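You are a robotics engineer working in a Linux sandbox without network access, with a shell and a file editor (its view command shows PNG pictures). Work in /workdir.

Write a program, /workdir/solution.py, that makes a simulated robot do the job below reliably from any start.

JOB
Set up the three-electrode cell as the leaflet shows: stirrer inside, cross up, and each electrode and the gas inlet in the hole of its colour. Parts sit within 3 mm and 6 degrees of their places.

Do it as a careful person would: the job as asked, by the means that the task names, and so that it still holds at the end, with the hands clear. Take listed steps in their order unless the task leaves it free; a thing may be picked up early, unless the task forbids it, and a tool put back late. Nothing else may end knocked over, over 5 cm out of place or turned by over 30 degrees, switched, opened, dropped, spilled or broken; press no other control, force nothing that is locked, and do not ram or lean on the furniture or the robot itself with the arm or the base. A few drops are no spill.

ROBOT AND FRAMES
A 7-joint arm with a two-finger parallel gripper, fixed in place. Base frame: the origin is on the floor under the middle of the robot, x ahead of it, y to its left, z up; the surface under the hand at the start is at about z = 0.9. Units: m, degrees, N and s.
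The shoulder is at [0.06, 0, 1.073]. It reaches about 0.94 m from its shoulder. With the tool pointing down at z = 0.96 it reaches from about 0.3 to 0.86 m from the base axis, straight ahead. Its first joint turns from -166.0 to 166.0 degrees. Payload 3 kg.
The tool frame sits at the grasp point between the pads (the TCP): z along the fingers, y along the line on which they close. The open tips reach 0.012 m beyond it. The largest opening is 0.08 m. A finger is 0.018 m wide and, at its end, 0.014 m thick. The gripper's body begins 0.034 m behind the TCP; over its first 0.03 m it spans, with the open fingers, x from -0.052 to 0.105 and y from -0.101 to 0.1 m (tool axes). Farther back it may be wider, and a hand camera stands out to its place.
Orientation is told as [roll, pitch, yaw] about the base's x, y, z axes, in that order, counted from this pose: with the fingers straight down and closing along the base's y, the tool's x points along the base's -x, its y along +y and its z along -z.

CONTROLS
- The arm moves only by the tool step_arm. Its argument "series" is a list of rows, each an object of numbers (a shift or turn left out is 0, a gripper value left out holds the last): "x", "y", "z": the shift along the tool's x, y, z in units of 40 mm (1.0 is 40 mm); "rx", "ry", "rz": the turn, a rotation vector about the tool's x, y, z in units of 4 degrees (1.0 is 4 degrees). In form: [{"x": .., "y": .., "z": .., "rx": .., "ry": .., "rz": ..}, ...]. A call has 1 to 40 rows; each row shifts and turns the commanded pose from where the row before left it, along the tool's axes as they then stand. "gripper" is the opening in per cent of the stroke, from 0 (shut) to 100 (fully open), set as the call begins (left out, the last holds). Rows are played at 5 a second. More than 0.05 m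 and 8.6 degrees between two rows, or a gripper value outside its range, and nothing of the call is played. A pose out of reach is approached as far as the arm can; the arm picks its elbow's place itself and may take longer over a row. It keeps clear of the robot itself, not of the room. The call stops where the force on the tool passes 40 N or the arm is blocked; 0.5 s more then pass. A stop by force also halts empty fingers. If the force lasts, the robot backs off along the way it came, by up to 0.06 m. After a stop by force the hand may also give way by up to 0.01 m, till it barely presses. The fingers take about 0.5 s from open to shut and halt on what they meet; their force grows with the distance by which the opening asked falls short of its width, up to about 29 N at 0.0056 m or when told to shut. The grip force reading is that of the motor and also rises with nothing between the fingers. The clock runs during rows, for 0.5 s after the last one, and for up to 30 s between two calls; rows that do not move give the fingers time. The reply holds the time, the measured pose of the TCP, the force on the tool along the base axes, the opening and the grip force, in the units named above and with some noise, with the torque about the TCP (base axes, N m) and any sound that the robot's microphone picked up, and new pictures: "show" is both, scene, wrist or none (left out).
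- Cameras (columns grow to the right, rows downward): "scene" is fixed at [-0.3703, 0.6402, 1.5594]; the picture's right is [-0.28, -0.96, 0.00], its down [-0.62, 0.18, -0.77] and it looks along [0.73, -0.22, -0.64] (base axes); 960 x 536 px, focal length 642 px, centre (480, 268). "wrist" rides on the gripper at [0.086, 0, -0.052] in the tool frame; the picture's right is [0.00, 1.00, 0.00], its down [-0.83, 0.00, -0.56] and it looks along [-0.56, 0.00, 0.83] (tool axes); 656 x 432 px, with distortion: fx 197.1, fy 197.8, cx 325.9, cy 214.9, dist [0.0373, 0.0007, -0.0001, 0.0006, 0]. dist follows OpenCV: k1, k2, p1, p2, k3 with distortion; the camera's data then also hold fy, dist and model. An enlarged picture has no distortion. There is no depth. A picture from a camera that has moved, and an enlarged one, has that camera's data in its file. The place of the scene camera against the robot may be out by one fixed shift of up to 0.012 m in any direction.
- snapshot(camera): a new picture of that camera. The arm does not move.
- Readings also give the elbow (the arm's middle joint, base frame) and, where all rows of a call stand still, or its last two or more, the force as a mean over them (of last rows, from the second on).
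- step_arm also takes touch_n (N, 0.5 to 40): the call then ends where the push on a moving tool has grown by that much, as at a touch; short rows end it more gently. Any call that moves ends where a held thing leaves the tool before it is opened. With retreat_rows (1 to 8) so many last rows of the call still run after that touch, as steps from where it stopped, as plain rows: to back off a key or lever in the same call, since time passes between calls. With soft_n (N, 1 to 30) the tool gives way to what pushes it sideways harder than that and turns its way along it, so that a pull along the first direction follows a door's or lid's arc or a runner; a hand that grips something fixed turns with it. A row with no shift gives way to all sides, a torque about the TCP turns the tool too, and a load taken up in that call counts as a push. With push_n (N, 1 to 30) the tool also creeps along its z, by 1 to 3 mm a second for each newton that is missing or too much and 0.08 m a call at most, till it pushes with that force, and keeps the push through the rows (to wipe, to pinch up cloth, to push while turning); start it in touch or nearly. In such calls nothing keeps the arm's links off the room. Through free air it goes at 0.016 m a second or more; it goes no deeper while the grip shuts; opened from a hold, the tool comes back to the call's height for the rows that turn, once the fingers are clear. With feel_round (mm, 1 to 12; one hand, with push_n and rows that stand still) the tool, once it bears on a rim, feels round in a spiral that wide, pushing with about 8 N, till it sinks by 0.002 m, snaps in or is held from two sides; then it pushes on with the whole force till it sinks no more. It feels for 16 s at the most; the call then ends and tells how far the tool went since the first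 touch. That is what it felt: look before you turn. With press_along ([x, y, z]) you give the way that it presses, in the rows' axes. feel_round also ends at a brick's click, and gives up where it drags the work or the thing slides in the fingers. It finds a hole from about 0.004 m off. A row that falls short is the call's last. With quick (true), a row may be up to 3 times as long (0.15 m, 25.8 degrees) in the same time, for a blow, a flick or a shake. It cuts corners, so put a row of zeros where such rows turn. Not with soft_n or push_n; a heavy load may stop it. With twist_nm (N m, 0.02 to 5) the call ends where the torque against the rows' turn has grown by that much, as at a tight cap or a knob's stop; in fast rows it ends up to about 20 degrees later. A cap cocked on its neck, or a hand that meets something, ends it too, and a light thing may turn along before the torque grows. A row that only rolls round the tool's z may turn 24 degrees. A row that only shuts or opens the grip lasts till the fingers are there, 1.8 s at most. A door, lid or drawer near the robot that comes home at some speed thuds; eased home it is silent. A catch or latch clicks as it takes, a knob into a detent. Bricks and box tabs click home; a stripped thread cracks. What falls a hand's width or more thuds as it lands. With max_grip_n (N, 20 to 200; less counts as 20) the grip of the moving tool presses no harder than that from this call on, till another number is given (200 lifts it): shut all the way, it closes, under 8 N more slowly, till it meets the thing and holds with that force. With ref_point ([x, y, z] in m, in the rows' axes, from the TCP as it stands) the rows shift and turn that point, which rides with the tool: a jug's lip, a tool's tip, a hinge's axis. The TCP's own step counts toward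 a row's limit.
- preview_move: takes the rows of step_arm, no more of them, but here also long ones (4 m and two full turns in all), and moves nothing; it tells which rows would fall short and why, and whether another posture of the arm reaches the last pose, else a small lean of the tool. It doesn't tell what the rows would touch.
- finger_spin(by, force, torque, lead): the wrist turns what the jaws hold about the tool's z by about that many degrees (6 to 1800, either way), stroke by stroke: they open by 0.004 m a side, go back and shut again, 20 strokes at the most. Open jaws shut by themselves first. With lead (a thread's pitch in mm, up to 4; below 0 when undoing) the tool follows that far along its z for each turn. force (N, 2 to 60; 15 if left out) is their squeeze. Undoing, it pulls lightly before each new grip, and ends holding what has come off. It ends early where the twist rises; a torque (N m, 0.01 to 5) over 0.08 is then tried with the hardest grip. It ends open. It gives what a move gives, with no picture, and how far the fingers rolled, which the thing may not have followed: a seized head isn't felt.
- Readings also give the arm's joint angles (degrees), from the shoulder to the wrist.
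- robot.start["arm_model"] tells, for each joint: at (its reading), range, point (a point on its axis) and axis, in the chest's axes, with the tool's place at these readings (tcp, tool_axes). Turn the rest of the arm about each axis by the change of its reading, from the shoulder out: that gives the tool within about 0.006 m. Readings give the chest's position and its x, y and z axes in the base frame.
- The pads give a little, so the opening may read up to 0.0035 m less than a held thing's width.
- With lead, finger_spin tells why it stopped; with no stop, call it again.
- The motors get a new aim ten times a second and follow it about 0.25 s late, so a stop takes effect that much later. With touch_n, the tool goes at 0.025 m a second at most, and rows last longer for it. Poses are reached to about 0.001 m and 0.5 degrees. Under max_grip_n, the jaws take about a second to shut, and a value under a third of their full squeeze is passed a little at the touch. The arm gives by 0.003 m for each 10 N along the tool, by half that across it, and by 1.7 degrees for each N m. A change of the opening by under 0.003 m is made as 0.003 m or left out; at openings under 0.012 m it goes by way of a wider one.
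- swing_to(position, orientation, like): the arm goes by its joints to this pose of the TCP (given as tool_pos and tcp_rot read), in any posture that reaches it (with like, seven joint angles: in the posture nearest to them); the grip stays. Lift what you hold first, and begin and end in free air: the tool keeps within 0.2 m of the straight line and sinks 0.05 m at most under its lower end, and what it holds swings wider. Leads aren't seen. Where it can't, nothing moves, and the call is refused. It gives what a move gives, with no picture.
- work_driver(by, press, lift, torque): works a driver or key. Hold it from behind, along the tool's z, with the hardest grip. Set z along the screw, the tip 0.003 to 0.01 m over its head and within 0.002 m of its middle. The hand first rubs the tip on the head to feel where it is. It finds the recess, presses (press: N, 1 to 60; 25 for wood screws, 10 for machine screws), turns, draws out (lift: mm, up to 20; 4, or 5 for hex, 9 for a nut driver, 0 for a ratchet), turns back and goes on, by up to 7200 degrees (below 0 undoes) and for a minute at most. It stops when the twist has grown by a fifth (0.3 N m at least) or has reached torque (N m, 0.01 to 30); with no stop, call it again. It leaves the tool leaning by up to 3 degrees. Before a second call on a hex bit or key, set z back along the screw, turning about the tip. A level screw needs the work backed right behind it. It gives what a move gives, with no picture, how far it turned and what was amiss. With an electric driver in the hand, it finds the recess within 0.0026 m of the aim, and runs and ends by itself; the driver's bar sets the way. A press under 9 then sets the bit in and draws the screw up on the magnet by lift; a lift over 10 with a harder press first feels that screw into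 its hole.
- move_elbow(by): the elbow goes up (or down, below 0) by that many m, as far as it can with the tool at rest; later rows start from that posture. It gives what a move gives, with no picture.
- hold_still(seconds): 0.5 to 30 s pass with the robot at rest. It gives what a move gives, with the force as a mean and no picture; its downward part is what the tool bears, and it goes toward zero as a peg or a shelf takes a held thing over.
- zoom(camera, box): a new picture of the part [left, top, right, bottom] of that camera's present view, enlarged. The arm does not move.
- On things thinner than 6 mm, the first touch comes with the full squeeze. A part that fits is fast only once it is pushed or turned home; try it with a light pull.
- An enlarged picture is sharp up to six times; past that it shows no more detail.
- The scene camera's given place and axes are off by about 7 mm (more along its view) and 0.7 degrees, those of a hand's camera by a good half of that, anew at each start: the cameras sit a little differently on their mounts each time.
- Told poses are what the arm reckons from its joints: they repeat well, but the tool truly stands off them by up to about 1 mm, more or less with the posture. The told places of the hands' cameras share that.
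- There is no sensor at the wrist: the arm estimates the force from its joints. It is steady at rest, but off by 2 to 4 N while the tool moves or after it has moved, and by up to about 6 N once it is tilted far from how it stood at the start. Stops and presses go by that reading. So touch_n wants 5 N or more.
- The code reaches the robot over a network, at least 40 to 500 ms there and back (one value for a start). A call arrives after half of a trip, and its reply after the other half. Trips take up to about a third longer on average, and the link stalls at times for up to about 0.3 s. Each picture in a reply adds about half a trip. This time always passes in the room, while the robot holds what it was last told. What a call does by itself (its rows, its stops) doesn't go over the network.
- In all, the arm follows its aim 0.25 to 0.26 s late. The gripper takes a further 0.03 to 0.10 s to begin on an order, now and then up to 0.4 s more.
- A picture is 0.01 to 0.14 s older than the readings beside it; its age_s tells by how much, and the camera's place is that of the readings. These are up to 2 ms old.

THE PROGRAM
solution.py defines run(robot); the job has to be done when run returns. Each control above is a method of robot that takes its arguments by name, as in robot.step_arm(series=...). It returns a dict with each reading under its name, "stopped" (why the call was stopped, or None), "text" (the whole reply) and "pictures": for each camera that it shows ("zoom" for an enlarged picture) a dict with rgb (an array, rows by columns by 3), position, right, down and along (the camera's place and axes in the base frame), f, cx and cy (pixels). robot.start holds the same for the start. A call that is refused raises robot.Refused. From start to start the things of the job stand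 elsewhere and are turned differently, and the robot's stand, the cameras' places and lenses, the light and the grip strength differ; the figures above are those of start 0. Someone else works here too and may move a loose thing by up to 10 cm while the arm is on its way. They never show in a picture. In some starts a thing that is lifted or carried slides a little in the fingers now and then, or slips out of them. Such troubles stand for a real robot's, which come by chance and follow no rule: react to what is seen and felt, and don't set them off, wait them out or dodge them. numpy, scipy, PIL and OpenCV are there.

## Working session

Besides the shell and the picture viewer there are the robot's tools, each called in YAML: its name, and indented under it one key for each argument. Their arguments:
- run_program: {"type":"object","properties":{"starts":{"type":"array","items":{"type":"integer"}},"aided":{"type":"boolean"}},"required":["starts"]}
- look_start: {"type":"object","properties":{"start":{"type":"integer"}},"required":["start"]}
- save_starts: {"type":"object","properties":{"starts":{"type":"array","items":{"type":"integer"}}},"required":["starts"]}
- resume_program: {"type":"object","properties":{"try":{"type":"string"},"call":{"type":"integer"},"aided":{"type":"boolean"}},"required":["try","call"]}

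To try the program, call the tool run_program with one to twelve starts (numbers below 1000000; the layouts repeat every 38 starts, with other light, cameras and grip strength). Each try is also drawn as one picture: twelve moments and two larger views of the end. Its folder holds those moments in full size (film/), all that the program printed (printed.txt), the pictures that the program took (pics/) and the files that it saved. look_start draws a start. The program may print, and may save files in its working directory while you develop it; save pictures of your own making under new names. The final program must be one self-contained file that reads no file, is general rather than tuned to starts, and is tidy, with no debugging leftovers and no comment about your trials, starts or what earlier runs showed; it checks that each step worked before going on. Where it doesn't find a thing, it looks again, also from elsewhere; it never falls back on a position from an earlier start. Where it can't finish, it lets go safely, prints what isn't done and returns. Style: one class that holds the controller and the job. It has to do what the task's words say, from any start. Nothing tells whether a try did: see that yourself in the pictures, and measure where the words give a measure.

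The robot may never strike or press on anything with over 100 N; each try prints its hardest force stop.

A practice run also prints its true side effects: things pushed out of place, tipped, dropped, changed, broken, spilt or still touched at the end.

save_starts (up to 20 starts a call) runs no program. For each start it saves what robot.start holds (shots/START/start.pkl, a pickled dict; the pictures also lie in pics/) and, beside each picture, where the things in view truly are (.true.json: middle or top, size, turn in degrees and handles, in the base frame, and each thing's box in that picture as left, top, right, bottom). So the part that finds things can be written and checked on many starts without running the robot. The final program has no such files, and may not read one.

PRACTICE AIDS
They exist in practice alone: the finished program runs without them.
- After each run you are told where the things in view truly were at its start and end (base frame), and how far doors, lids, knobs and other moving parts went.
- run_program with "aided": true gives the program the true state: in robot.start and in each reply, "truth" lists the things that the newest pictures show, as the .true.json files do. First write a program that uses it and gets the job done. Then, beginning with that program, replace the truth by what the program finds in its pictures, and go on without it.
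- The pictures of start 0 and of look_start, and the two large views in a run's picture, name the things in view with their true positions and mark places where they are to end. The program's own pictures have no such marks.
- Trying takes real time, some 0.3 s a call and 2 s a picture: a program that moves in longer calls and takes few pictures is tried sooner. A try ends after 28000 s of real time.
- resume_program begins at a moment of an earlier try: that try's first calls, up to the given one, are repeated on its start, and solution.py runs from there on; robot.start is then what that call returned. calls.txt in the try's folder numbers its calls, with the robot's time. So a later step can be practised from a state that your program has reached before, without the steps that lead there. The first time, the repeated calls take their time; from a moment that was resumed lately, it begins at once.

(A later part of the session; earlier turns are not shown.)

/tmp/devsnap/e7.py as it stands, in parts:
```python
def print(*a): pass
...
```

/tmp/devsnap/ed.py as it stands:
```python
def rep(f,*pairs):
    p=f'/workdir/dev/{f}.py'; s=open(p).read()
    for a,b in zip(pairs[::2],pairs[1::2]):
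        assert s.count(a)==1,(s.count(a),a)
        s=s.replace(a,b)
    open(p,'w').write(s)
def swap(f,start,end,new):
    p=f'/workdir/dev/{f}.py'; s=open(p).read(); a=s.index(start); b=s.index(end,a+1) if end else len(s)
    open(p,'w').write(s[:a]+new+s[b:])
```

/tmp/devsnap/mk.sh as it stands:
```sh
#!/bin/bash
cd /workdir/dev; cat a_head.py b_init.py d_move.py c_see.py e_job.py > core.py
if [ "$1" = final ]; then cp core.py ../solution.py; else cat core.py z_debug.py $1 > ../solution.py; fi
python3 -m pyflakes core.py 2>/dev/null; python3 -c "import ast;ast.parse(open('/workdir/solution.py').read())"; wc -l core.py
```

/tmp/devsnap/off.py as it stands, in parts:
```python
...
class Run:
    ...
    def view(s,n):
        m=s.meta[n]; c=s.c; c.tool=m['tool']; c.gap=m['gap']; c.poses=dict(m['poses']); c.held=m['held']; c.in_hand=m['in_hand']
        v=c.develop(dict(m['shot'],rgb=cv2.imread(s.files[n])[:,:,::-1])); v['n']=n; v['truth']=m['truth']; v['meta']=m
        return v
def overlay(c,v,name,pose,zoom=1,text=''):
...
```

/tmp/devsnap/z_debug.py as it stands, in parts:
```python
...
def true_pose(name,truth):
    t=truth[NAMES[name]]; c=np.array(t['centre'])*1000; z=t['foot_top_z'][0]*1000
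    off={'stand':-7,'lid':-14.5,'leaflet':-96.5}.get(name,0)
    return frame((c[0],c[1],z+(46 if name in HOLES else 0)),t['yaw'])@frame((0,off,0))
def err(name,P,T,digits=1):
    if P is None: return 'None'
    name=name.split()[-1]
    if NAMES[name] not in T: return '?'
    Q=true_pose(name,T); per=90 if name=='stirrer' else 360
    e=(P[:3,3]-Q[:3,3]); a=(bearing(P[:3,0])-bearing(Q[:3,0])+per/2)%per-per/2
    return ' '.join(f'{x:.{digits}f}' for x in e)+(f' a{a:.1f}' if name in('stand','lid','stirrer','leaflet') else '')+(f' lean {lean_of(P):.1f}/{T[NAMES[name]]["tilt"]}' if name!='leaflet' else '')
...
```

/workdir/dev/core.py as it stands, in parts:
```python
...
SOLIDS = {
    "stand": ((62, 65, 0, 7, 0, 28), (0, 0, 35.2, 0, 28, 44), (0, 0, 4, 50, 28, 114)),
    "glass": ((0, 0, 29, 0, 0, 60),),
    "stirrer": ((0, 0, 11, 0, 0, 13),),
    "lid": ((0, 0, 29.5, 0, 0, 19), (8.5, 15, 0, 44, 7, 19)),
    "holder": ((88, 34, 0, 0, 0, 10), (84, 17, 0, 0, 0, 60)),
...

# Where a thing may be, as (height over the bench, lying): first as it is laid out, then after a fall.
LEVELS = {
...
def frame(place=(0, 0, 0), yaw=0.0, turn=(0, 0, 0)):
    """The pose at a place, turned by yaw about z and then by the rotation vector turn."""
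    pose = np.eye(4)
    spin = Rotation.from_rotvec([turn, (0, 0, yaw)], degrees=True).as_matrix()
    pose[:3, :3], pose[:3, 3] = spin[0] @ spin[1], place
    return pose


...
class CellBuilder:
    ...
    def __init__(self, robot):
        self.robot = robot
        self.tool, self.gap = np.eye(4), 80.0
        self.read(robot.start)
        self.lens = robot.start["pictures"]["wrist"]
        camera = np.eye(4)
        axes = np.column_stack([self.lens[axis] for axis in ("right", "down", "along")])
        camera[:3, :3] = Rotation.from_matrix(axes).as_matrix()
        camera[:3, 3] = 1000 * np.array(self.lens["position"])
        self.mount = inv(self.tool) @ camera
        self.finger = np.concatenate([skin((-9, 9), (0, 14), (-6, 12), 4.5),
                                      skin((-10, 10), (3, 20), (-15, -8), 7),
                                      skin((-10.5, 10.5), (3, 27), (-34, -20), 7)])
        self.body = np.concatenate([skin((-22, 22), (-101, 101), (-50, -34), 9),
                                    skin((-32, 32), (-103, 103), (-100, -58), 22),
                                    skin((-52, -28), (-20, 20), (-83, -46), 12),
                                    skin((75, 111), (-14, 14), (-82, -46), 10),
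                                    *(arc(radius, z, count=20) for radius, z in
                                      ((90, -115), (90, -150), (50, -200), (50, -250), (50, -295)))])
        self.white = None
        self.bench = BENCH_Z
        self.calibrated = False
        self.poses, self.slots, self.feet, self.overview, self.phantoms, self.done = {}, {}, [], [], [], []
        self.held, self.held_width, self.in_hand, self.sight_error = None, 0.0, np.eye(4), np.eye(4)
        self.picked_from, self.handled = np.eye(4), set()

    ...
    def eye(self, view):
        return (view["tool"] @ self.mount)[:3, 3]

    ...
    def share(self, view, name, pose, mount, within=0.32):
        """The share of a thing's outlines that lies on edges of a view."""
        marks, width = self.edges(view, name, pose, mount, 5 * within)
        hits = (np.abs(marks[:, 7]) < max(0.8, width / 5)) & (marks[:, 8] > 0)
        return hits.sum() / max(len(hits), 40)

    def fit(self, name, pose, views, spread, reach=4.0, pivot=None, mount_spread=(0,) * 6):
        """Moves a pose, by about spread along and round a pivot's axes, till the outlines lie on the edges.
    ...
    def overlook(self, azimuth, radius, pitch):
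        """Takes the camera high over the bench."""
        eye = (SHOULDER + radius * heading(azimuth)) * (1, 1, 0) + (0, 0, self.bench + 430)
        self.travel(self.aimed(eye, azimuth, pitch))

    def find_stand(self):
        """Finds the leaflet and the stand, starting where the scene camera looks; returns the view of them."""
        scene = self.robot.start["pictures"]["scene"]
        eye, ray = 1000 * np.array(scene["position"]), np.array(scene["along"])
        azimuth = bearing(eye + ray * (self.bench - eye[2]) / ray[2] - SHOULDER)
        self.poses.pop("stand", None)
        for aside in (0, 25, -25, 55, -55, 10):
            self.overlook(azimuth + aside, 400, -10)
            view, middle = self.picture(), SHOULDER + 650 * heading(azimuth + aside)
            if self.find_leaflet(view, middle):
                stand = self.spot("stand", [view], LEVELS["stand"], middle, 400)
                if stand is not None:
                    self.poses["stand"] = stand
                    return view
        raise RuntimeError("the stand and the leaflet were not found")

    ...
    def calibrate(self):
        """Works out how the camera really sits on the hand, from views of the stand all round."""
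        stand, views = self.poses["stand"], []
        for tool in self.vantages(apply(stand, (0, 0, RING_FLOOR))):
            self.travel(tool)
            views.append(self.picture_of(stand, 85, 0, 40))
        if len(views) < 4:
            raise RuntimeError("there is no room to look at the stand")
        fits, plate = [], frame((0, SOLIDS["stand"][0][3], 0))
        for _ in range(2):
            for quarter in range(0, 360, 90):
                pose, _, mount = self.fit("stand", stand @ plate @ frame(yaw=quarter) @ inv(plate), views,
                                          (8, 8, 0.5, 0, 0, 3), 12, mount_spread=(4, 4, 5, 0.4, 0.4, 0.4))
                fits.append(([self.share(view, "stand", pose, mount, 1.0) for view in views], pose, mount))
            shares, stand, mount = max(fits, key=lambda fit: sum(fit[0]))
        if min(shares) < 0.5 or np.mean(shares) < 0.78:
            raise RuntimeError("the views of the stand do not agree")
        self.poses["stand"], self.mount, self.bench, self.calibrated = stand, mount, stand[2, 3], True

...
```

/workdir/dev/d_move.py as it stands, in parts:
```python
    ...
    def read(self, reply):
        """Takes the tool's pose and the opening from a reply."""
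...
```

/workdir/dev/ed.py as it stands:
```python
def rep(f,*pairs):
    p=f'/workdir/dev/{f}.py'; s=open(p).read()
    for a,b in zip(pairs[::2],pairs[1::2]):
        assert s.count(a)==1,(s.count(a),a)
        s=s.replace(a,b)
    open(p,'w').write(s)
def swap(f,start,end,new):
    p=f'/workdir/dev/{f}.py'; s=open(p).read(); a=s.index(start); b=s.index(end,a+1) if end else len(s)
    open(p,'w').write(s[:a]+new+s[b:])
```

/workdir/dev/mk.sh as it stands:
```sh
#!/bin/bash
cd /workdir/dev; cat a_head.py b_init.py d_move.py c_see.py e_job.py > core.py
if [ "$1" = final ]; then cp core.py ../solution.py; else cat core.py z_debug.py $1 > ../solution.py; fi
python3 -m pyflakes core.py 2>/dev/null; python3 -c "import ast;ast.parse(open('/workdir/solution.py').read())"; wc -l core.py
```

run_program:
  starts: [134,108,140,98,97,62,153,67,69,71,72,78]
  aided: true

```text
start 134: the program ran to its end; ended at 417 s after 269 calls; force stops 0; side effects: none; picture: runs/042_start134/film.png
truly, at the start (base frame, m): cell stand middle [0.25, 0.402, 0.957], turned 175.0 degrees; glass cell middle [0.183, 0.616, 0.93], turned 58.0 degrees; stirrer disc middle [0.003, 0.594, 0.907], turned 109.0 degrees; cell lid middle [0.129, 0.509, 0.909], turned 97.0 degrees; reference electrode middle [0.35, 0.509, 0.953], turned -45.0 degrees; working electrode middle [0.378, 0.481, 0.953], turned -45.0 degrees; gas inlet middle [0.406, 0.453, 0.954], turned -45.0 degrees; counter electrode middle [0.434, 0.425, 0.953], turned -45.0 degrees; electrode holder middle [0.392, 0.467, 0.93], turned -45.0 degrees
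truly, at the end (base frame, m): cell stand middle [0.25, 0.402, 0.957], turned 175.0 degrees; glass cell middle [0.25, 0.409, 0.96], turned 52.0 degrees; stirrer disc middle [0.251, 0.409, 0.94], turned 85.0 degrees; cell lid middle [0.249, 0.394, 0.992], turned 175.0 degrees; reference electrode middle [0.261, 0.396, 0.995], turned -141.0 degrees; working electrode middle [0.263, 0.419, 0.995], turned -75.0 degrees; gas inlet middle [0.237, 0.398, 0.996], turned 51.0 degrees; counter electrode middle [0.239, 0.422, 0.995], turned -10.0 degrees; electrode holder middle [0.392, 0.467, 0.93], turned -45.0 degrees; electrode cell leaflet middle [0.471, 0.665, 1.033], turned -59.0 degrees
Trouble: the views of the stand do not agree.
not in red
The cell is set up.
cpu 46 t 417 calls 269

start 108: the program ran to its end; ended at 568 s after 271 calls; force stops 0; side effects: none; picture: runs/042_start108/film.png
truly, at the start (base frame, m): cell stand middle [0.427, 0.391, 0.957], turned -51.0 degrees; glass cell middle [0.281, 0.314, 0.93], turned -88.0 degrees; stirrer disc middle [0.256, 0.759, 0.907], turned 93.0 degrees; cell lid middle [0.169, 0.491, 0.909], turned -159.0 degrees; reference electrode middle [0.439, 0.207, 0.953], turned -36.0 degrees; working electrode middle [0.472, 0.184, 0.953], turned -36.0 degrees; gas inlet middle [0.504, 0.16, 0.954], turned -36.0 degrees; counter electrode middle [0.536, 0.136, 0.953], turned -36.0 degrees; electrode holder middle [0.488, 0.172, 0.93], turned -36.0 degrees; electrode cell leaflet middle [0.617, 0.5, 1.033], turned -44.0 degrees
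truly, at the end (base frame, m): cell stand middle [0.427, 0.391, 0.957], turned -51.0 degrees; glass cell middle [0.422, 0.387, 0.96], turned 42.0 degrees; stirrer disc middle [0.423, 0.386, 0.94], turned -140.0 degrees; cell lid middle [0.434, 0.396, 0.992], turned -50.0 degrees; reference electrode middle [0.424, 0.404, 0.995], turned 114.0 degrees; working electrode middle [0.405, 0.388, 0.995], turned -72.0 degrees; gas inlet middle [0.439, 0.385, 0.996], turned 37.0 degrees; counter electrode middle [0.421, 0.369, 0.995], turned -17.0 degrees; electrode cell leaflet middle [0.617, 0.5, 1.033], turned -44.0 degrees; electrode holder middle [0.488, 0.172, 0.93], turned -36.0 degrees
The cell is set up.
cpu 57 t 567 calls 271

start 140: the program ran to its end; ended at 395 s after 243 calls; force stops 0; side effects: none; picture: runs/042_start140/film.png
truly, at the start (base frame, m): cell stand middle [0.251, 0.563, 0.957], turned 3.0 degrees; glass cell middle [0.028, 0.412, 0.93], turned 43.0 degrees; stirrer disc middle [0.011, 0.665, 0.913], turned 124.0 degrees; cell lid middle [0.301, 0.43, 0.909], turned -94.0 degrees; reference electrode middle [0.444, 0.527, 0.953], turned 27.0 degrees; working electrode middle [0.479, 0.545, 0.953], turned 27.0 degrees; gas inlet middle [0.515, 0.563, 0.954], turned 27.0 degrees; counter electrode middle [0.55, 0.581, 0.953], turned 27.0 degrees; lid rest middle [0.022, 0.602, 0.903], turned 9.0 degrees
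truly, at the end (base frame, m): cell stand middle [0.251, 0.563, 0.957], turned 3.0 degrees; glass cell middle [0.251, 0.556, 0.96], turned -180.0 degrees; stirrer disc middle [0.251, 0.556, 0.94], turned 3.0 degrees; cell lid middle [0.25, 0.571, 0.992], turned 2.0 degrees; reference electrode middle [0.238, 0.567, 0.995], turned 150.0 degrees; working electrode middle [0.239, 0.544, 0.995], turned 15.0 degrees; gas inlet middle [0.263, 0.568, 0.996], turned 59.0 degrees; counter electrode middle [0.263, 0.545, 0.995], turned 64.0 degrees; electrode cell leaflet middle [0.325, 0.779, 1.033], turned 8.0 degrees; electrode holder middle [0.497, 0.554, 0.93], turned 27.0 degrees; lid rest middle [0.022, 0.602, 0.903], turned 9.0 degrees
The cell is set up.
cpu 41 t 394 calls 243

start 98: the program ran to its end; ended at 414 s after 271 calls; force stops 0; side effects: none; picture: runs/042_start98/film.png
truly, at the start (base frame, m): cell stand middle [0.302, 0.502, 0.957], turned 25.0 degrees; glass cell middle [0.417, 0.302, 0.93], turned 30.0 degrees; stirrer disc middle [0.399, 0.428, 0.907], turned 168.0 degrees; cell lid middle [0.393, 0.806, 0.912], turned -64.0 degrees; reference electrode middle [0.469, 0.455, 0.953], turned -44.0 degrees; working electrode middle [0.498, 0.427, 0.953], turned -44.0 degrees; gas inlet middle [0.526, 0.4, 0.954], turned -44.0 degrees; counter electrode middle [0.555, 0.372, 0.953], turned -44.0 degrees; electrode holder middle [0.512, 0.414, 0.93], turned -44.0 degrees
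truly, at the end (base frame, m): cell stand middle [0.302, 0.502, 0.957], turned 25.0 degrees; glass cell middle [0.306, 0.496, 0.96], turned 59.0 degrees; stirrer disc middle [0.305, 0.496, 0.94], turned 25.0 degrees; cell lid middle [0.299, 0.509, 0.992], turned 25.0 degrees; reference electrode middle [0.29, 0.501, 0.995], turned -120.0 degrees; working electrode middle [0.3, 0.479, 0.995], turned -25.0 degrees; gas inlet middle [0.311, 0.511, 0.996], turned -55.0 degrees; counter electrode middle [0.321, 0.489, 0.995], turned 25.0 degrees; electrode holder middle [0.512, 0.413, 0.93], turned -44.0 degrees; lid rest middle [0.356, 0.715, 0.903], turned -33.0 degrees; electrode cell leaflet middle [0.636, 0.534, 1.033], turned -46.0 degrees
relay stirrer
The cell is set up.
cpu 48 t 414 calls 271

start 97: the program ran to its end; ended at 533 s after 274 calls; force stops 0; side effects: none; picture: runs/042_start97/film.png
truly, at the start (base frame, m): cell stand middle [0.416, 0.329, 0.957], turned 34.0 degrees; glass cell middle [0.136, 0.538, 0.93], turned 76.0 degrees; stirrer disc middle [0.319, 0.654, 0.907], turned 152.0 degrees; cell lid middle [0.344, 0.531, 0.909], turned 141.0 degrees; reference electrode middle [0.542, 0.416, 0.953], turned -40.0 degrees; working electrode middle [0.572, 0.39, 0.953], turned -40.0 degrees; gas inlet middle [0.603, 0.365, 0.954], turned -40.0 degrees; counter electrode middle [0.633, 0.339, 0.953], turned -40.0 degrees
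truly, at the end (base frame, m): cell stand middle [0.394, 0.283, 0.957], turned 32.0 degrees; glass cell middle [0.398, 0.277, 0.96], turned -38.0 degrees; stirrer disc middle [0.398, 0.278, 0.94], turned 121.0 degrees; cell lid middle [0.39, 0.29, 0.992], turned 31.0 degrees; reference electrode middle [0.381, 0.281, 0.995], turned -9.0 degrees; working electrode middle [0.394, 0.26, 0.995], turned -14.0 degrees; gas inlet middle [0.402, 0.293, 0.996], turned 62.0 degrees; counter electrode middle [0.414, 0.272, 0.995], turned 46.0 degrees; electrode holder middle [0.588, 0.378, 0.93], turned -40.0 degrees; electrode cell leaflet middle [0.548, 0.66, 1.033], turned -44.0 degrees
MOVED cell stand t18-20 cur None [-22. -46.   0.] -2.0 0
Trouble: the views of the stand do not agree.
not in yellow
The cell is set up.
cpu 52 t 532 calls 274

start 62: the program ran to its end; ended at 477 s after 314 calls; force stops 0; side effects: none; picture: runs/042_start62/film.png
truly, at the start (base frame, m): cell stand middle [0.267, 0.483, 0.957], turned -44.0 degrees; glass cell middle [0.086, 0.497, 0.93], turned 58.0 degrees; stirrer disc middle [0.207, 0.832, 0.913], turned -172.0 degrees; cell lid middle [0.195, 0.602, 0.909], turned -147.0 degrees; reference electrode middle [0.347, 0.381, 0.953], turned -49.0 degrees; working electrode middle [0.373, 0.35, 0.953], turned -49.0 degrees; gas inlet middle [0.399, 0.32, 0.954], turned -49.0 degrees; counter electrode middle [0.425, 0.29, 0.953], turned -49.0 degrees
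truly, at the end (base frame, m): cell stand middle [0.303, 0.519, 0.957], turned -44.0 degrees; glass cell middle [0.298, 0.514, 0.96], turned 148.0 degrees; stirrer disc middle [0.298, 0.514, 0.94], turned -45.0 degrees; cell lid middle [0.308, 0.525, 0.992], turned -44.0 degrees; reference electrode middle [0.298, 0.531, 0.995], turned 6.0 degrees; working electrode middle [0.281, 0.514, 0.995], turned -109.0 degrees; gas inlet middle [0.315, 0.515, 0.996], turned -62.0 degrees; counter electrode middle [0.298, 0.498, 0.995], turned -49.0 degrees; electrode cell leaflet middle [0.466, 0.678, 1.033], turned -45.0 degrees; electrode holder middle [0.386, 0.335, 0.93], turned -49.0 degrees
MOVED cell stand t18-19 cur None [31. 32.  0.] 0.0 0
MOVED cell stand t19-19 cur None [4. 4. 0.] 0.0 0
Trouble: the views of the stand do not agree.
relay stirrer
not in blue
The cell is set up.
cpu 51 t 477 calls 314

start 153: the program ran to its end; ended at 471 s after 290 calls; force stops 0; side effects: none; picture: runs/042_start153/film.png
truly, at the start (base frame, m): cell stand middle [0.423, 0.515, 0.957], turned -38.0 degrees; glass cell middle [0.357, 0.637, 0.93], turned -57.0 degrees; stirrer disc middle [0.45, 0.825, 0.907], turned 22.0 degrees; cell lid middle [0.27, 0.582, 0.909], turned -116.0 degrees; reference electrode middle [0.497, 0.421, 0.953], turned -33.0 degrees; working electrode middle [0.531, 0.399, 0.953], turned -33.0 degrees; gas inlet middle [0.564, 0.377, 0.954], turned -33.0 degrees; counter electrode middle [0.598, 0.356, 0.953], turned -33.0 degrees
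truly, at the end (base frame, m): cell stand middle [0.423, 0.515, 0.957], turned -38.0 degrees; glass cell middle [0.418, 0.51, 0.96], turned 50.0 degrees; stirrer disc middle [0.418, 0.51, 0.94], turned 51.0 degrees; cell lid middle [0.427, 0.522, 0.992], turned -38.0 degrees; reference electrode middle [0.416, 0.527, 0.995], turned -61.0 degrees; working electrode middle [0.401, 0.508, 0.995], turned -76.0 degrees; gas inlet middle [0.435, 0.512, 0.996], turned 39.0 degrees; counter electrode middle [0.42, 0.493, 0.995], turned -17.0 degrees; electrode holder middle [0.547, 0.388, 0.93], turned -33.0 degrees; electrode cell leaflet middle [0.645, 0.633, 1.033], turned -36.0 degrees
draw stirrer [-69.7 -40.1] 0.0 slant 50
relay stirrer
The cell is set up.
cpu 59 t 471 calls 290

start 67: the program ran to its end; ended at 375 s after 239 calls; force stops 0; side effects: none; picture: runs/042_start67/film.png
truly, at the start (base frame, m): cell stand middle [0.422, 0.525, 0.957], turned 79.0 degrees; glass cell middle [0.265, 0.674, 0.93], turned -81.0 degrees; stirrer disc middle [0.156, 0.569, 0.907], turned -158.0 degrees; cell lid middle [0.161, 0.757, 0.915], turned 171.0 degrees; reference electrode middle [0.534, 0.374, 0.953], turned -8.0 degrees; working electrode middle [0.574, 0.369, 0.953], turned -8.0 degrees; gas inlet middle [0.613, 0.364, 0.954], turned -8.0 degrees; counter electrode middle [0.653, 0.358, 0.953], turned -8.0 degrees
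truly, at the end (base frame, m): cell stand middle [0.422, 0.525, 0.957], turned 79.0 degrees; glass cell middle [0.429, 0.523, 0.96], turned -138.0 degrees; stirrer disc middle [0.43, 0.522, 0.94], turned -101.0 degrees; cell lid middle [0.415, 0.526, 0.992], turned 78.0 degrees; reference electrode middle [0.415, 0.513, 0.995], turned 51.0 degrees; working electrode middle [0.439, 0.509, 0.995], turned 66.0 degrees; gas inlet middle [0.42, 0.537, 0.996], turned 26.0 degrees; counter electrode middle [0.443, 0.532, 0.995], turned -55.0 degrees; electrode holder middle [0.593, 0.366, 0.93], turned -8.0 degrees; electrode cell leaflet middle [0.523, 0.758, 1.033], turned -46.0 degrees
The cell is set up.
cpu 42 t 375 calls 239

start 69: the program ran to its end; ended at 401 s after 243 calls; force stops 0; side effects: none; picture: runs/042_start69/film.png
truly, at the start (base frame, m): cell stand middle [0.36, 0.533, 0.957], turned 17.0 degrees; glass cell middle [0.318, 0.687, 0.93], turned -123.0 degrees; stirrer disc middle [0.233, 0.701, 0.907], turned 129.0 degrees; cell lid middle [0.112, 0.743, 0.915], turned -158.0 degrees; reference electrode middle [0.464, 0.392, 0.953], turned -13.0 degrees; working electrode middle [0.503, 0.384, 0.953], turned -13.0 degrees; gas inlet middle [0.542, 0.375, 0.954], turned -13.0 degrees; counter electrode middle [0.581, 0.366, 0.953], turned -13.0 degrees; electrode holder middle [0.523, 0.379, 0.93], turned -13.0 degrees
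truly, at the end (base frame, m): cell stand middle [0.36, 0.533, 0.957], turned 17.0 degrees; glass cell middle [0.362, 0.527, 0.96], turned -132.0 degrees; stirrer disc middle [0.362, 0.526, 0.94], turned 106.0 degrees; cell lid middle [0.358, 0.541, 0.992], turned 18.0 degrees; reference electrode middle [0.347, 0.534, 0.995], turned -20.0 degrees; working electrode middle [0.354, 0.512, 0.995], turned 1.0 degrees; gas inlet middle [0.37, 0.542, 0.996], turned 50.0 degrees; counter electrode middle [0.377, 0.519, 0.995], turned 50.0 degrees; electrode holder middle [0.523, 0.379, 0.93], turned -13.0 degrees; electrode cell leaflet middle [0.536, 0.749, 1.033], turned -45.0 degrees
The cell is set up.
cpu 43 t 401 calls 243

start 71: the program ran to its end; ended at 431 s after 243 calls; force stops 0; side effects: none; picture: runs/042_start71/film.png
truly, at the start (base frame, m): cell stand middle [0.303, 0.541, 0.957], turned -53.0 degrees; glass cell middle [0.386, 0.652, 0.93], turned 27.0 degrees; stirrer disc middle [0.227, 0.625, 0.907], turned -55.0 degrees; cell lid middle [0.132, 0.699, 0.915], turned 12.0 degrees; reference electrode middle [0.424, 0.442, 0.953], turned -38.0 degrees; working electrode middle [0.455, 0.417, 0.953], turned -38.0 degrees; gas inlet middle [0.486, 0.392, 0.954], turned -38.0 degrees; counter electrode middle [0.518, 0.367, 0.953], turned -38.0 degrees; electrode holder middle [0.471, 0.405, 0.93], turned -38.0 degrees
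truly, at the end (base frame, m): cell stand middle [0.303, 0.541, 0.957], turned -53.0 degrees; glass cell middle [0.297, 0.537, 0.96], turned -175.0 degrees; stirrer disc middle [0.298, 0.537, 0.94], turned -143.0 degrees; cell lid middle [0.309, 0.546, 0.992], turned -53.0 degrees; reference electrode middle [0.3, 0.554, 0.995], turned -8.0 degrees; working electrode middle [0.281, 0.539, 0.995], turned 73.0 degrees; gas inlet middle [0.314, 0.535, 0.996], turned -61.0 degrees; counter electrode middle [0.295, 0.52, 0.995], turned -47.0 degrees; electrode holder middle [0.471, 0.405, 0.93], turned -38.0 degrees; electrode cell leaflet middle [0.528, 0.737, 1.033], turned -45.0 degrees; lid rest middle [0.16, 0.742, 0.903], turned -38.0 degrees
The cell is set up.
cpu 41 t 431 calls 243

start 72: the program ran to its end; ended at 417 s after 272 calls; force stops 0; side effects: none; picture: runs/042_start72/film.png
truly, at the start (base frame, m): cell stand middle [0.394, 0.456, 0.957], turned -54.0 degrees; glass cell middle [0.372, 0.664, 0.93], turned -29.0 degrees; stirrer disc middle [0.351, 0.77, 0.907], turned -131.0 degrees; cell lid middle [0.146, 0.733, 0.912], turned -21.0 degrees; reference electrode middle [0.543, 0.355, 0.953], turned -58.0 degrees; working electrode middle [0.564, 0.322, 0.953], turned -58.0 degrees; gas inlet middle [0.586, 0.288, 0.954], turned -58.0 degrees; counter electrode middle [0.607, 0.254, 0.953], turned -58.0 degrees; lid rest middle [0.162, 0.669, 0.903], turned -76.0 degrees
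truly, at the end (base frame, m): cell stand middle [0.394, 0.456, 0.957], turned -54.0 degrees; glass cell middle [0.388, 0.452, 0.96], turned 83.0 degrees; stirrer disc middle [0.388, 0.452, 0.94], turned -53.0 degrees; cell lid middle [0.4, 0.461, 0.992], turned -54.0 degrees; reference electrode middle [0.391, 0.469, 0.995], turned -3.0 degrees; working electrode middle [0.372, 0.455, 0.995], turned -107.0 degrees; gas inlet middle [0.405, 0.449, 0.996], turned -77.0 degrees; counter electrode middle [0.385, 0.436, 0.995], turned -47.0 degrees; electrode cell leaflet middle [0.636, 0.646, 1.033], turned -43.0 degrees; electrode holder middle [0.576, 0.304, 0.93], turned -58.0 degrees
relay stirrer
The cell is set up.
cpu 45 t 417 calls 272

start 78: the program ran to its end; ended at 430 s after 275 calls; force stops 0; side effects: none; picture: runs/042_start78/film.png
truly, at the start (base frame, m): cell stand middle [0.368, 0.57, 0.957], turned -116.0 degrees; glass cell middle [0.225, 0.805, 0.93], turned 169.0 degrees; stirrer disc middle [0.431, 0.667, 0.907], turned 117.0 degrees; cell lid middle [0.365, 0.768, 0.915], turned 26.0 degrees; reference electrode middle [0.551, 0.549, 0.953], turned -36.0 degrees; working electrode middle [0.583, 0.526, 0.953], turned -36.0 degrees; gas inlet middle [0.616, 0.503, 0.954], turned -36.0 degrees; counter electrode middle [0.648, 0.479, 0.953], turned -36.0 degrees
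truly, at the end (base frame, m): cell stand middle [0.368, 0.57, 0.957], turned -116.0 degrees; glass cell middle [0.362, 0.573, 0.96], turned -146.0 degrees; stirrer disc middle [0.361, 0.572, 0.94], turned -26.0 degrees; cell lid middle [0.375, 0.566, 0.992], turned -114.0 degrees; reference electrode middle [0.377, 0.578, 0.995], turned -70.0 degrees; working electrode middle [0.355, 0.588, 0.995], turned 15.0 degrees; gas inlet middle [0.368, 0.556, 0.996], turned -21.0 degrees; counter electrode middle [0.346, 0.566, 0.995], turned 76.0 degrees; electrode holder middle [0.6, 0.514, 0.93], turned -36.0 degrees
relay stirrer
The cell is set up.
cpu 48 t 429 calls 275
```

```bash
cd /workdir; grep -E "^(spot stand|leaflet|fit stand|mount|PRINT)" runs/042_start134/log.txt | head -20 | cut -c1-150; cat > /tmp/c9.py <<'EOF'
exec(open('/workdir/dev/off.py').read())
r=Run('042_start134'); c=r.c; ns=list(r.meta); ims=[]
T=true_pose('stand',r.meta[ns[0]]['truth']); print(ns[:16])
for n in ns[:14]:
    v=r.view(n); st=[f for f in r.fits if f[0]=='stand' and len(f[1])==1][1][2]
    s=c.share(v,'stand',st,c.mount,1.0); ims.append(cv2.resize(overlay(c,v,'stand',st,1,f'{s:.2f}'),(360,237),interpolation=cv2.INTER_AREA))
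while len(ims)%4: ims.append(ims[0]*0)
cv2.imwrite('/tmp/m.png',np.vstack([np.hstack(ims[i:i+4]) for i in range(0,len(ims),4)]))
EOF
python3 /tmp/c9.py
```

```text
leaflet True -10.3 1.8 0.0 a-1.1
spot stand [3] 8 ERR -2.6 5.8 0.0 a179.0 lean 0.0/0
fit stand [5, 7, 9, 11, 13, 15] share 0.54 moved [ 2.2 -5.8 -0.1] ERR -0.5 0.0 -0.1 a179.9 lean 0.0/0
fit stand [5, 7, 9, 11, 13, 15] share 0.53 moved [ 0. -0. -0.] ERR -0.5 -0.0 -0.2 a179.9 lean 0.0/0
PRINT Trouble: the views of the stand do not agree.
leaflet True -9.8 3.2 0.0 a-1.2
spot stand [20] 8 ERR -2.5 6.2 0.0 a-0.4 lean 0.0/0
fit stand [22, 24, 26, 28, 30, 32] share 0.85 moved [ 2.1 -6.4  0.6] ERR -0.4 -0.2 0.6 a-0.1 lean 0.0/0
fit stand [22, 24, 26, 28, 30, 32] share 0.34 moved [ 5.1 -3.4  0.2] ERR -5.0 -3.5 0.2 a89.9 lean 0.0/0
fit stand [22, 24, 26, 28, 30, 32] share 0.68 moved [ 2.1 -6.4  0.6] ERR -1.7 -14.1 0.6 a179.9 lean 0.0/0
fit stand [22, 24, 26, 28, 30, 32] share 0.85 moved [-0.  -0.   0.1] ERR -0.4 -0.3 0.7 a-0.1 lean 0.0/0
fit stand [22, 24, 26, 28, 30, 32] share 0.66 moved [-0.1  0.1  0.1] ERR -1.8 -14.1 0.7 a179.9 lean 0.0/0
mount [ -4.8   3.8 -11.1] [-0.05 -0.53 -0.17] bench 900.56
leaflet True -1.6 0.9 0.6 a-0.5
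spot stand [36, 37, 38, 39] 4 ERR -0.8 0.3 0.6 a-0.1 lean 0.0/0
fit stand [54] share 0.94 moved [ 0.5 -0.7  0. ] ERR -0.3 -0.5 0.6 a-0.1 lean 0.0/0
spot stand [68, 69, 70, 71] 4 ERR -0.5 0.5 0.6 a-0.2 lean 0.0/0
fit stand [87] share 0.87 moved [-0.1 -1.2  0. ] ERR -0.5 -0.7 0.6 a-0.1 lean 0.0/0
spot stand [100, 101, 102, 103] 4 ERR -0.3 0.1 0.6 a-0.1 lean 0.0/0
fit stand [118] share 0.75 moved [ 0.  -0.4  0. ] ERR -0.3 -0.3 0.6 a-0.1 lean 0.0/0
[3, 5, 7, 9, 11, 13, 15, 20, 22, 24, 26, 28, 30, 32, 36, 37]
```

View /tmp/m.png

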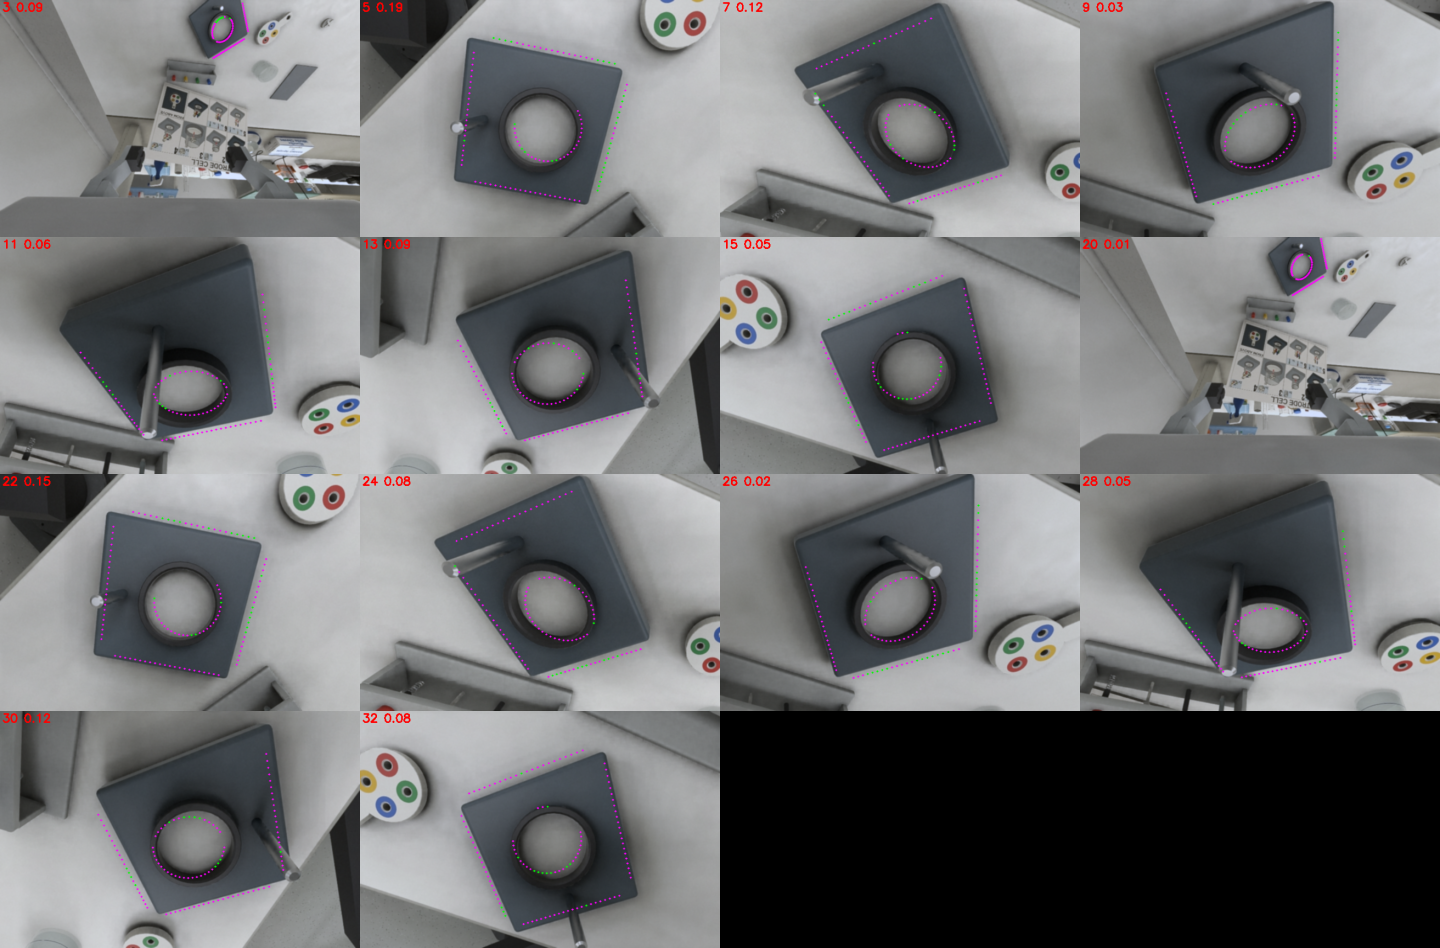

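```bash
cd /workdir/dev; python3 - <<'EOF'
from ed import *
rep('e_job','''        fits, plate = [], frame((0, SOLIDS["stand"][0][3], 0))
        for _ in range(2):
            for quarter in range(0, 360, 90):
                pose, _, mount = self.fit("stand", stand @ plate @ frame(yaw=quarter) @ inv(plate), views,
''','''        fits, ring, plate = [], np.eye(4), frame((0, SOLIDS["stand"][0][3], 0))
        for _ in range(2):
            for quarter, pivot in [(0, ring), *itertools.product((90, 180, 270), (ring, plate))]:
                pose, _, mount = self.fit("stand", stand @ pivot @ frame(yaw=quarter) @ inv(pivot), views,
''','''        for aside in (0, 25, -25, 55, -55, 10):
            self.overlook(azimuth + aside, 400, -10)
''','''        for aside, radius in itertools.islice(self.lookouts, len(LOOKOUTS)):
            self.overlook(azimuth + aside, radius, -10)
''')
rep('a_head','''# Where a thing may be, as''','''# Places to look for the stand from, as (angle aside, distance from the shoulder).
LOOKOUTS = ((0, 400), (0, 330), (25, 370), (-25, 370), (55, 400), (-55, 400))

# Where a thing may be, as''')
rep('b_init','''        self.calibrated = False
''','''        self.calibrated, self.lookouts = False, itertools.cycle(LOOKOUTS)
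''')
EOF
./mk.sh; cat > /tmp/c10.py <<'EOF'
exec(open('/workdir/dev/off.py').read())
from multiprocessing import Pool
def job(a):
    run,k=a
    r=Run(run); c=r.c; f=[f for f in r.fits if f[0]=='stand']; ns=[x for x in f if len(x[1])>3][0][1]
    views=[r.view(n) for n in ns]; T=views[-1]['truth']; c.mount=r.told.copy(); c.bench=900
    st=f[0][2]; piv=frame((0,7*(k>3),0)); c.poses['stand']=st@piv@frame(yaw=90*k)@inv(piv)
    it=iter(views); c.vantages=lambda p:views; c.travel=lambda t:0; c.picture_of=lambda *a:next(it)
    t=time.time()
    try: c.calibrate(); return f'{run} {k} '+err('stand',c.poses['stand'],T)+f' {time.time()-t:.0f}s'
    except RuntimeError as e: return f'{run} {k} {e}'
if __name__=='__main__':
    with Pool(2) as p:
        for l in p.imap(job,[('042_start134',k) for k in (0,1,2,3,6)]+[(r,k) for r in ('042_start108','042_start78','042_start153') for k in (0,2,5)]): print(l)
EOF
python3 /tmp/c10.py
```

```text
1412 core.py
042_start134 0 -0.5 -0.1 -0.0 a-0.1 lean 0.0/0 1s
042_start134 1 -0.5 -0.1 -0.0 a-0.1 lean 0.0/0 1s
042_start134 2 -0.5 -0.1 -0.0 a-0.1 lean 0.0/0 1s
042_start134 3 -0.5 -0.1 -0.0 a-0.1 lean 0.0/0 1s
042_start134 6 -0.5 -0.1 -0.0 a-0.0 lean 0.0/0 1s
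042_start108 0 -0.0 0.3 0.3 a0.0 lean 0.0/0 1s
042_start108 2 -0.0 0.3 0.3 a0.0 lean 0.0/0 1s
042_start108 5 -0.0 0.3 0.3 a0.0 lean 0.0/0 1s
042_start78 0 0.4 -0.3 0.3 a0.5 lean 0.0/0 1s
042_start78 2 0.4 -0.3 0.3 a0.5 lean 0.0/0 1s
042_start78 5 0.4 -0.3 0.3 a0.5 lean 0.0/0 1s
042_start153 0 -1.4 0.6 -0.1 a-0.1 lean 0.0/0 1s
042_start153 2 -1.4 0.6 -0.1 a-0.1 lean 0.0/0 1s
042_start153 5 -1.4 0.6 -0.1 a-0.1 lean 0.0/0 1s
```

```bash
cd /workdir; for r in 042_start134 042_start97 042_start62 038_start73; do echo == $r; grep -B8 -A4 "PRINT not in" runs/$r/log.txt | grep -E "^see|^fit|stopped|not in" | sed 's/stopped in row \([0-9]*\).*err/STOP \1 err/; s/{.*}//; s/  */ /g' | cut -c1-170; done
```

```text
== 042_start134
fit lid [210] share 0.84 moved [ 0. -0.2 0.3] ERR -0.5 0.8 1.1 a0.4 lean 0.1/0
see red 211 [-0. -0.2 -0. ] [-0. -0.6 -0. ] prior ERR -0.5 -0.2 1.1 lean 0.1/0
 #216 t348 rows 16 [ 238.9 426.2 1042.3] [0.2, 0.0, 94.7] F [-1.5, -0.4, 2.4] w 0.0111 41.1 STOP 8 err [ 0.2 0.4 26. ] [-0. 0. -0.1]
PRINT not in red
fit lid [219] share 0.84 moved [ 0.1 -0.1 -0. ] ERR -0.4 0.7 1.0 a0.1 lean 0.1/0
see red 220 [-0. -0. -0.] [ 0. -0.6 -0. ] prior ERR -0.1 0.6 0.2 lean 0.1/0
== 042_start97
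fit lid [155] share 1.00 moved [-3.1 -2.9 0.6] ERR 0.5 -0.3 1.5 a-0.4 lean 0.1/0
see yellow 156 [-0. 0.1 -0. ] [-0. -0.3 -0. ] prior ERR -0.0 0.6 0.8 lean 0.5/1
 #161 t332 rows 16 [ 401.9 294.2 1036.5] [-0.2, -0.3, 96.9] F [0.7, -0.6, -0.9] w 0.0113 32.7 STOP 10 err [ 0.3 0.1 19.7] [ 0. 0. -0.]
PRINT not in yellow
fit lid [164] share 1.00 moved [ 0.1 -0.2 0.1] ERR 0.7 -0.5 1.6 a-0.6 lean 0.1/0
see yellow 165 [-0. -0. -0.] [-0. -0.2 -0. ] prior ERR 0.5 0.5 0.5 lean 0.4/1
== 042_start62
fit lid [210] share 0.95 moved [ 0.1 0.2 -0. ] ERR -0.3 0.4 0.9 a-0.6 lean 0.1/0
see blue 211 [-0. -0. 0.] [ 0. -0.1 -0. ] prior ERR -0.3 0.9 0.9 lean 0.1/4
 #215 t349 rows 7 [ 295.1 534. 1064.1] [0.1, 4.0, 145.8] F [0.7, 1.9, 1.7] w 0.0112 38.1 STOP 7 err [-0.7 0.5 5. ] [-0. 0. -0.]
PRINT not in blue
fit lid [218] share 0.95 moved [-0.1 -0.4 0.1] ERR -0.4 0.0 1.1 a-0.7 lean 0.1/0
see blue 219 [0. 0. 0.] [-0. 0.2 0. ] prior ERR -0.6 0.7 0.8 lean 0.1/4
 #223 t358 rows 7 [ 293.8 533. 1064.1] [-0.3, 4.3, 145.8] F [0.6, 2.0, 0.9] w 0.0112 38.3 STOP 7 err [-0.4 -0.2 4.9] [-0. -0. -0.]
PRINT not in blue
fit lid [226] share 0.95 moved [0.1 0.4 0. ] ERR -0.3 0.4 1.1 a-0.7 lean 0.1/0
see blue 227 [0. 0. 0.] [ 0. 0.3 -0. ] prior ERR -1.0 1.2 0.6 lean 0.4/4
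 #231 t366 rows 7 [ 295.6 534.1 1064.4] [0.5, 4.0, 145.6] F [1.0, 1.2, 0.9] w 0.0112 37.7 STOP 6 err [0.4 0.4 5.2] [ 0. 0. -0.]
PRINT not in blue
fit lid [234] share 0.94 moved [ 0.1 -0.2 -0.2] ERR -0.0 -0.0 0.9 a0.3 lean 0.2/0
see blue 235 [0. 0. 0.] [-0. 0.3 0. ] prior ERR -0.7 0.5 0.4 lean 0.3/4
== 038_start73
fit lid [233] share 0.92 moved [-0.4 0.8 0. ] ERR -0.6 0.4 1.3 a-0.3 lean 0.0/0
see red 234 [-0. 0.6 0. ] [-0. -0.7 -0. ] prior ERR 0.3 0.5 0.7 lean 0.2/0
 #239 t365 rows 16 [ 199.8 489.3 1043. ] [-0.2, 0.1, 38.4] F [0.0, 1.6, 2.1] w 0.0115 29.9 STOP 7 err [ 0.6 -0.1 26.9] [-0. -0.1 0. ]
PRINT not in red
fit lid [242] share 0.91 moved [ 0.1 -0.3 -0. ] ERR -0.5 0.0 1.3 a-0.2 lean 0.1/0
see red 243 [-0. 0. -0.] [ 0. -0.7 0. ] prior ERR -0.7 0.9 0.5 lean 0.5/1
```

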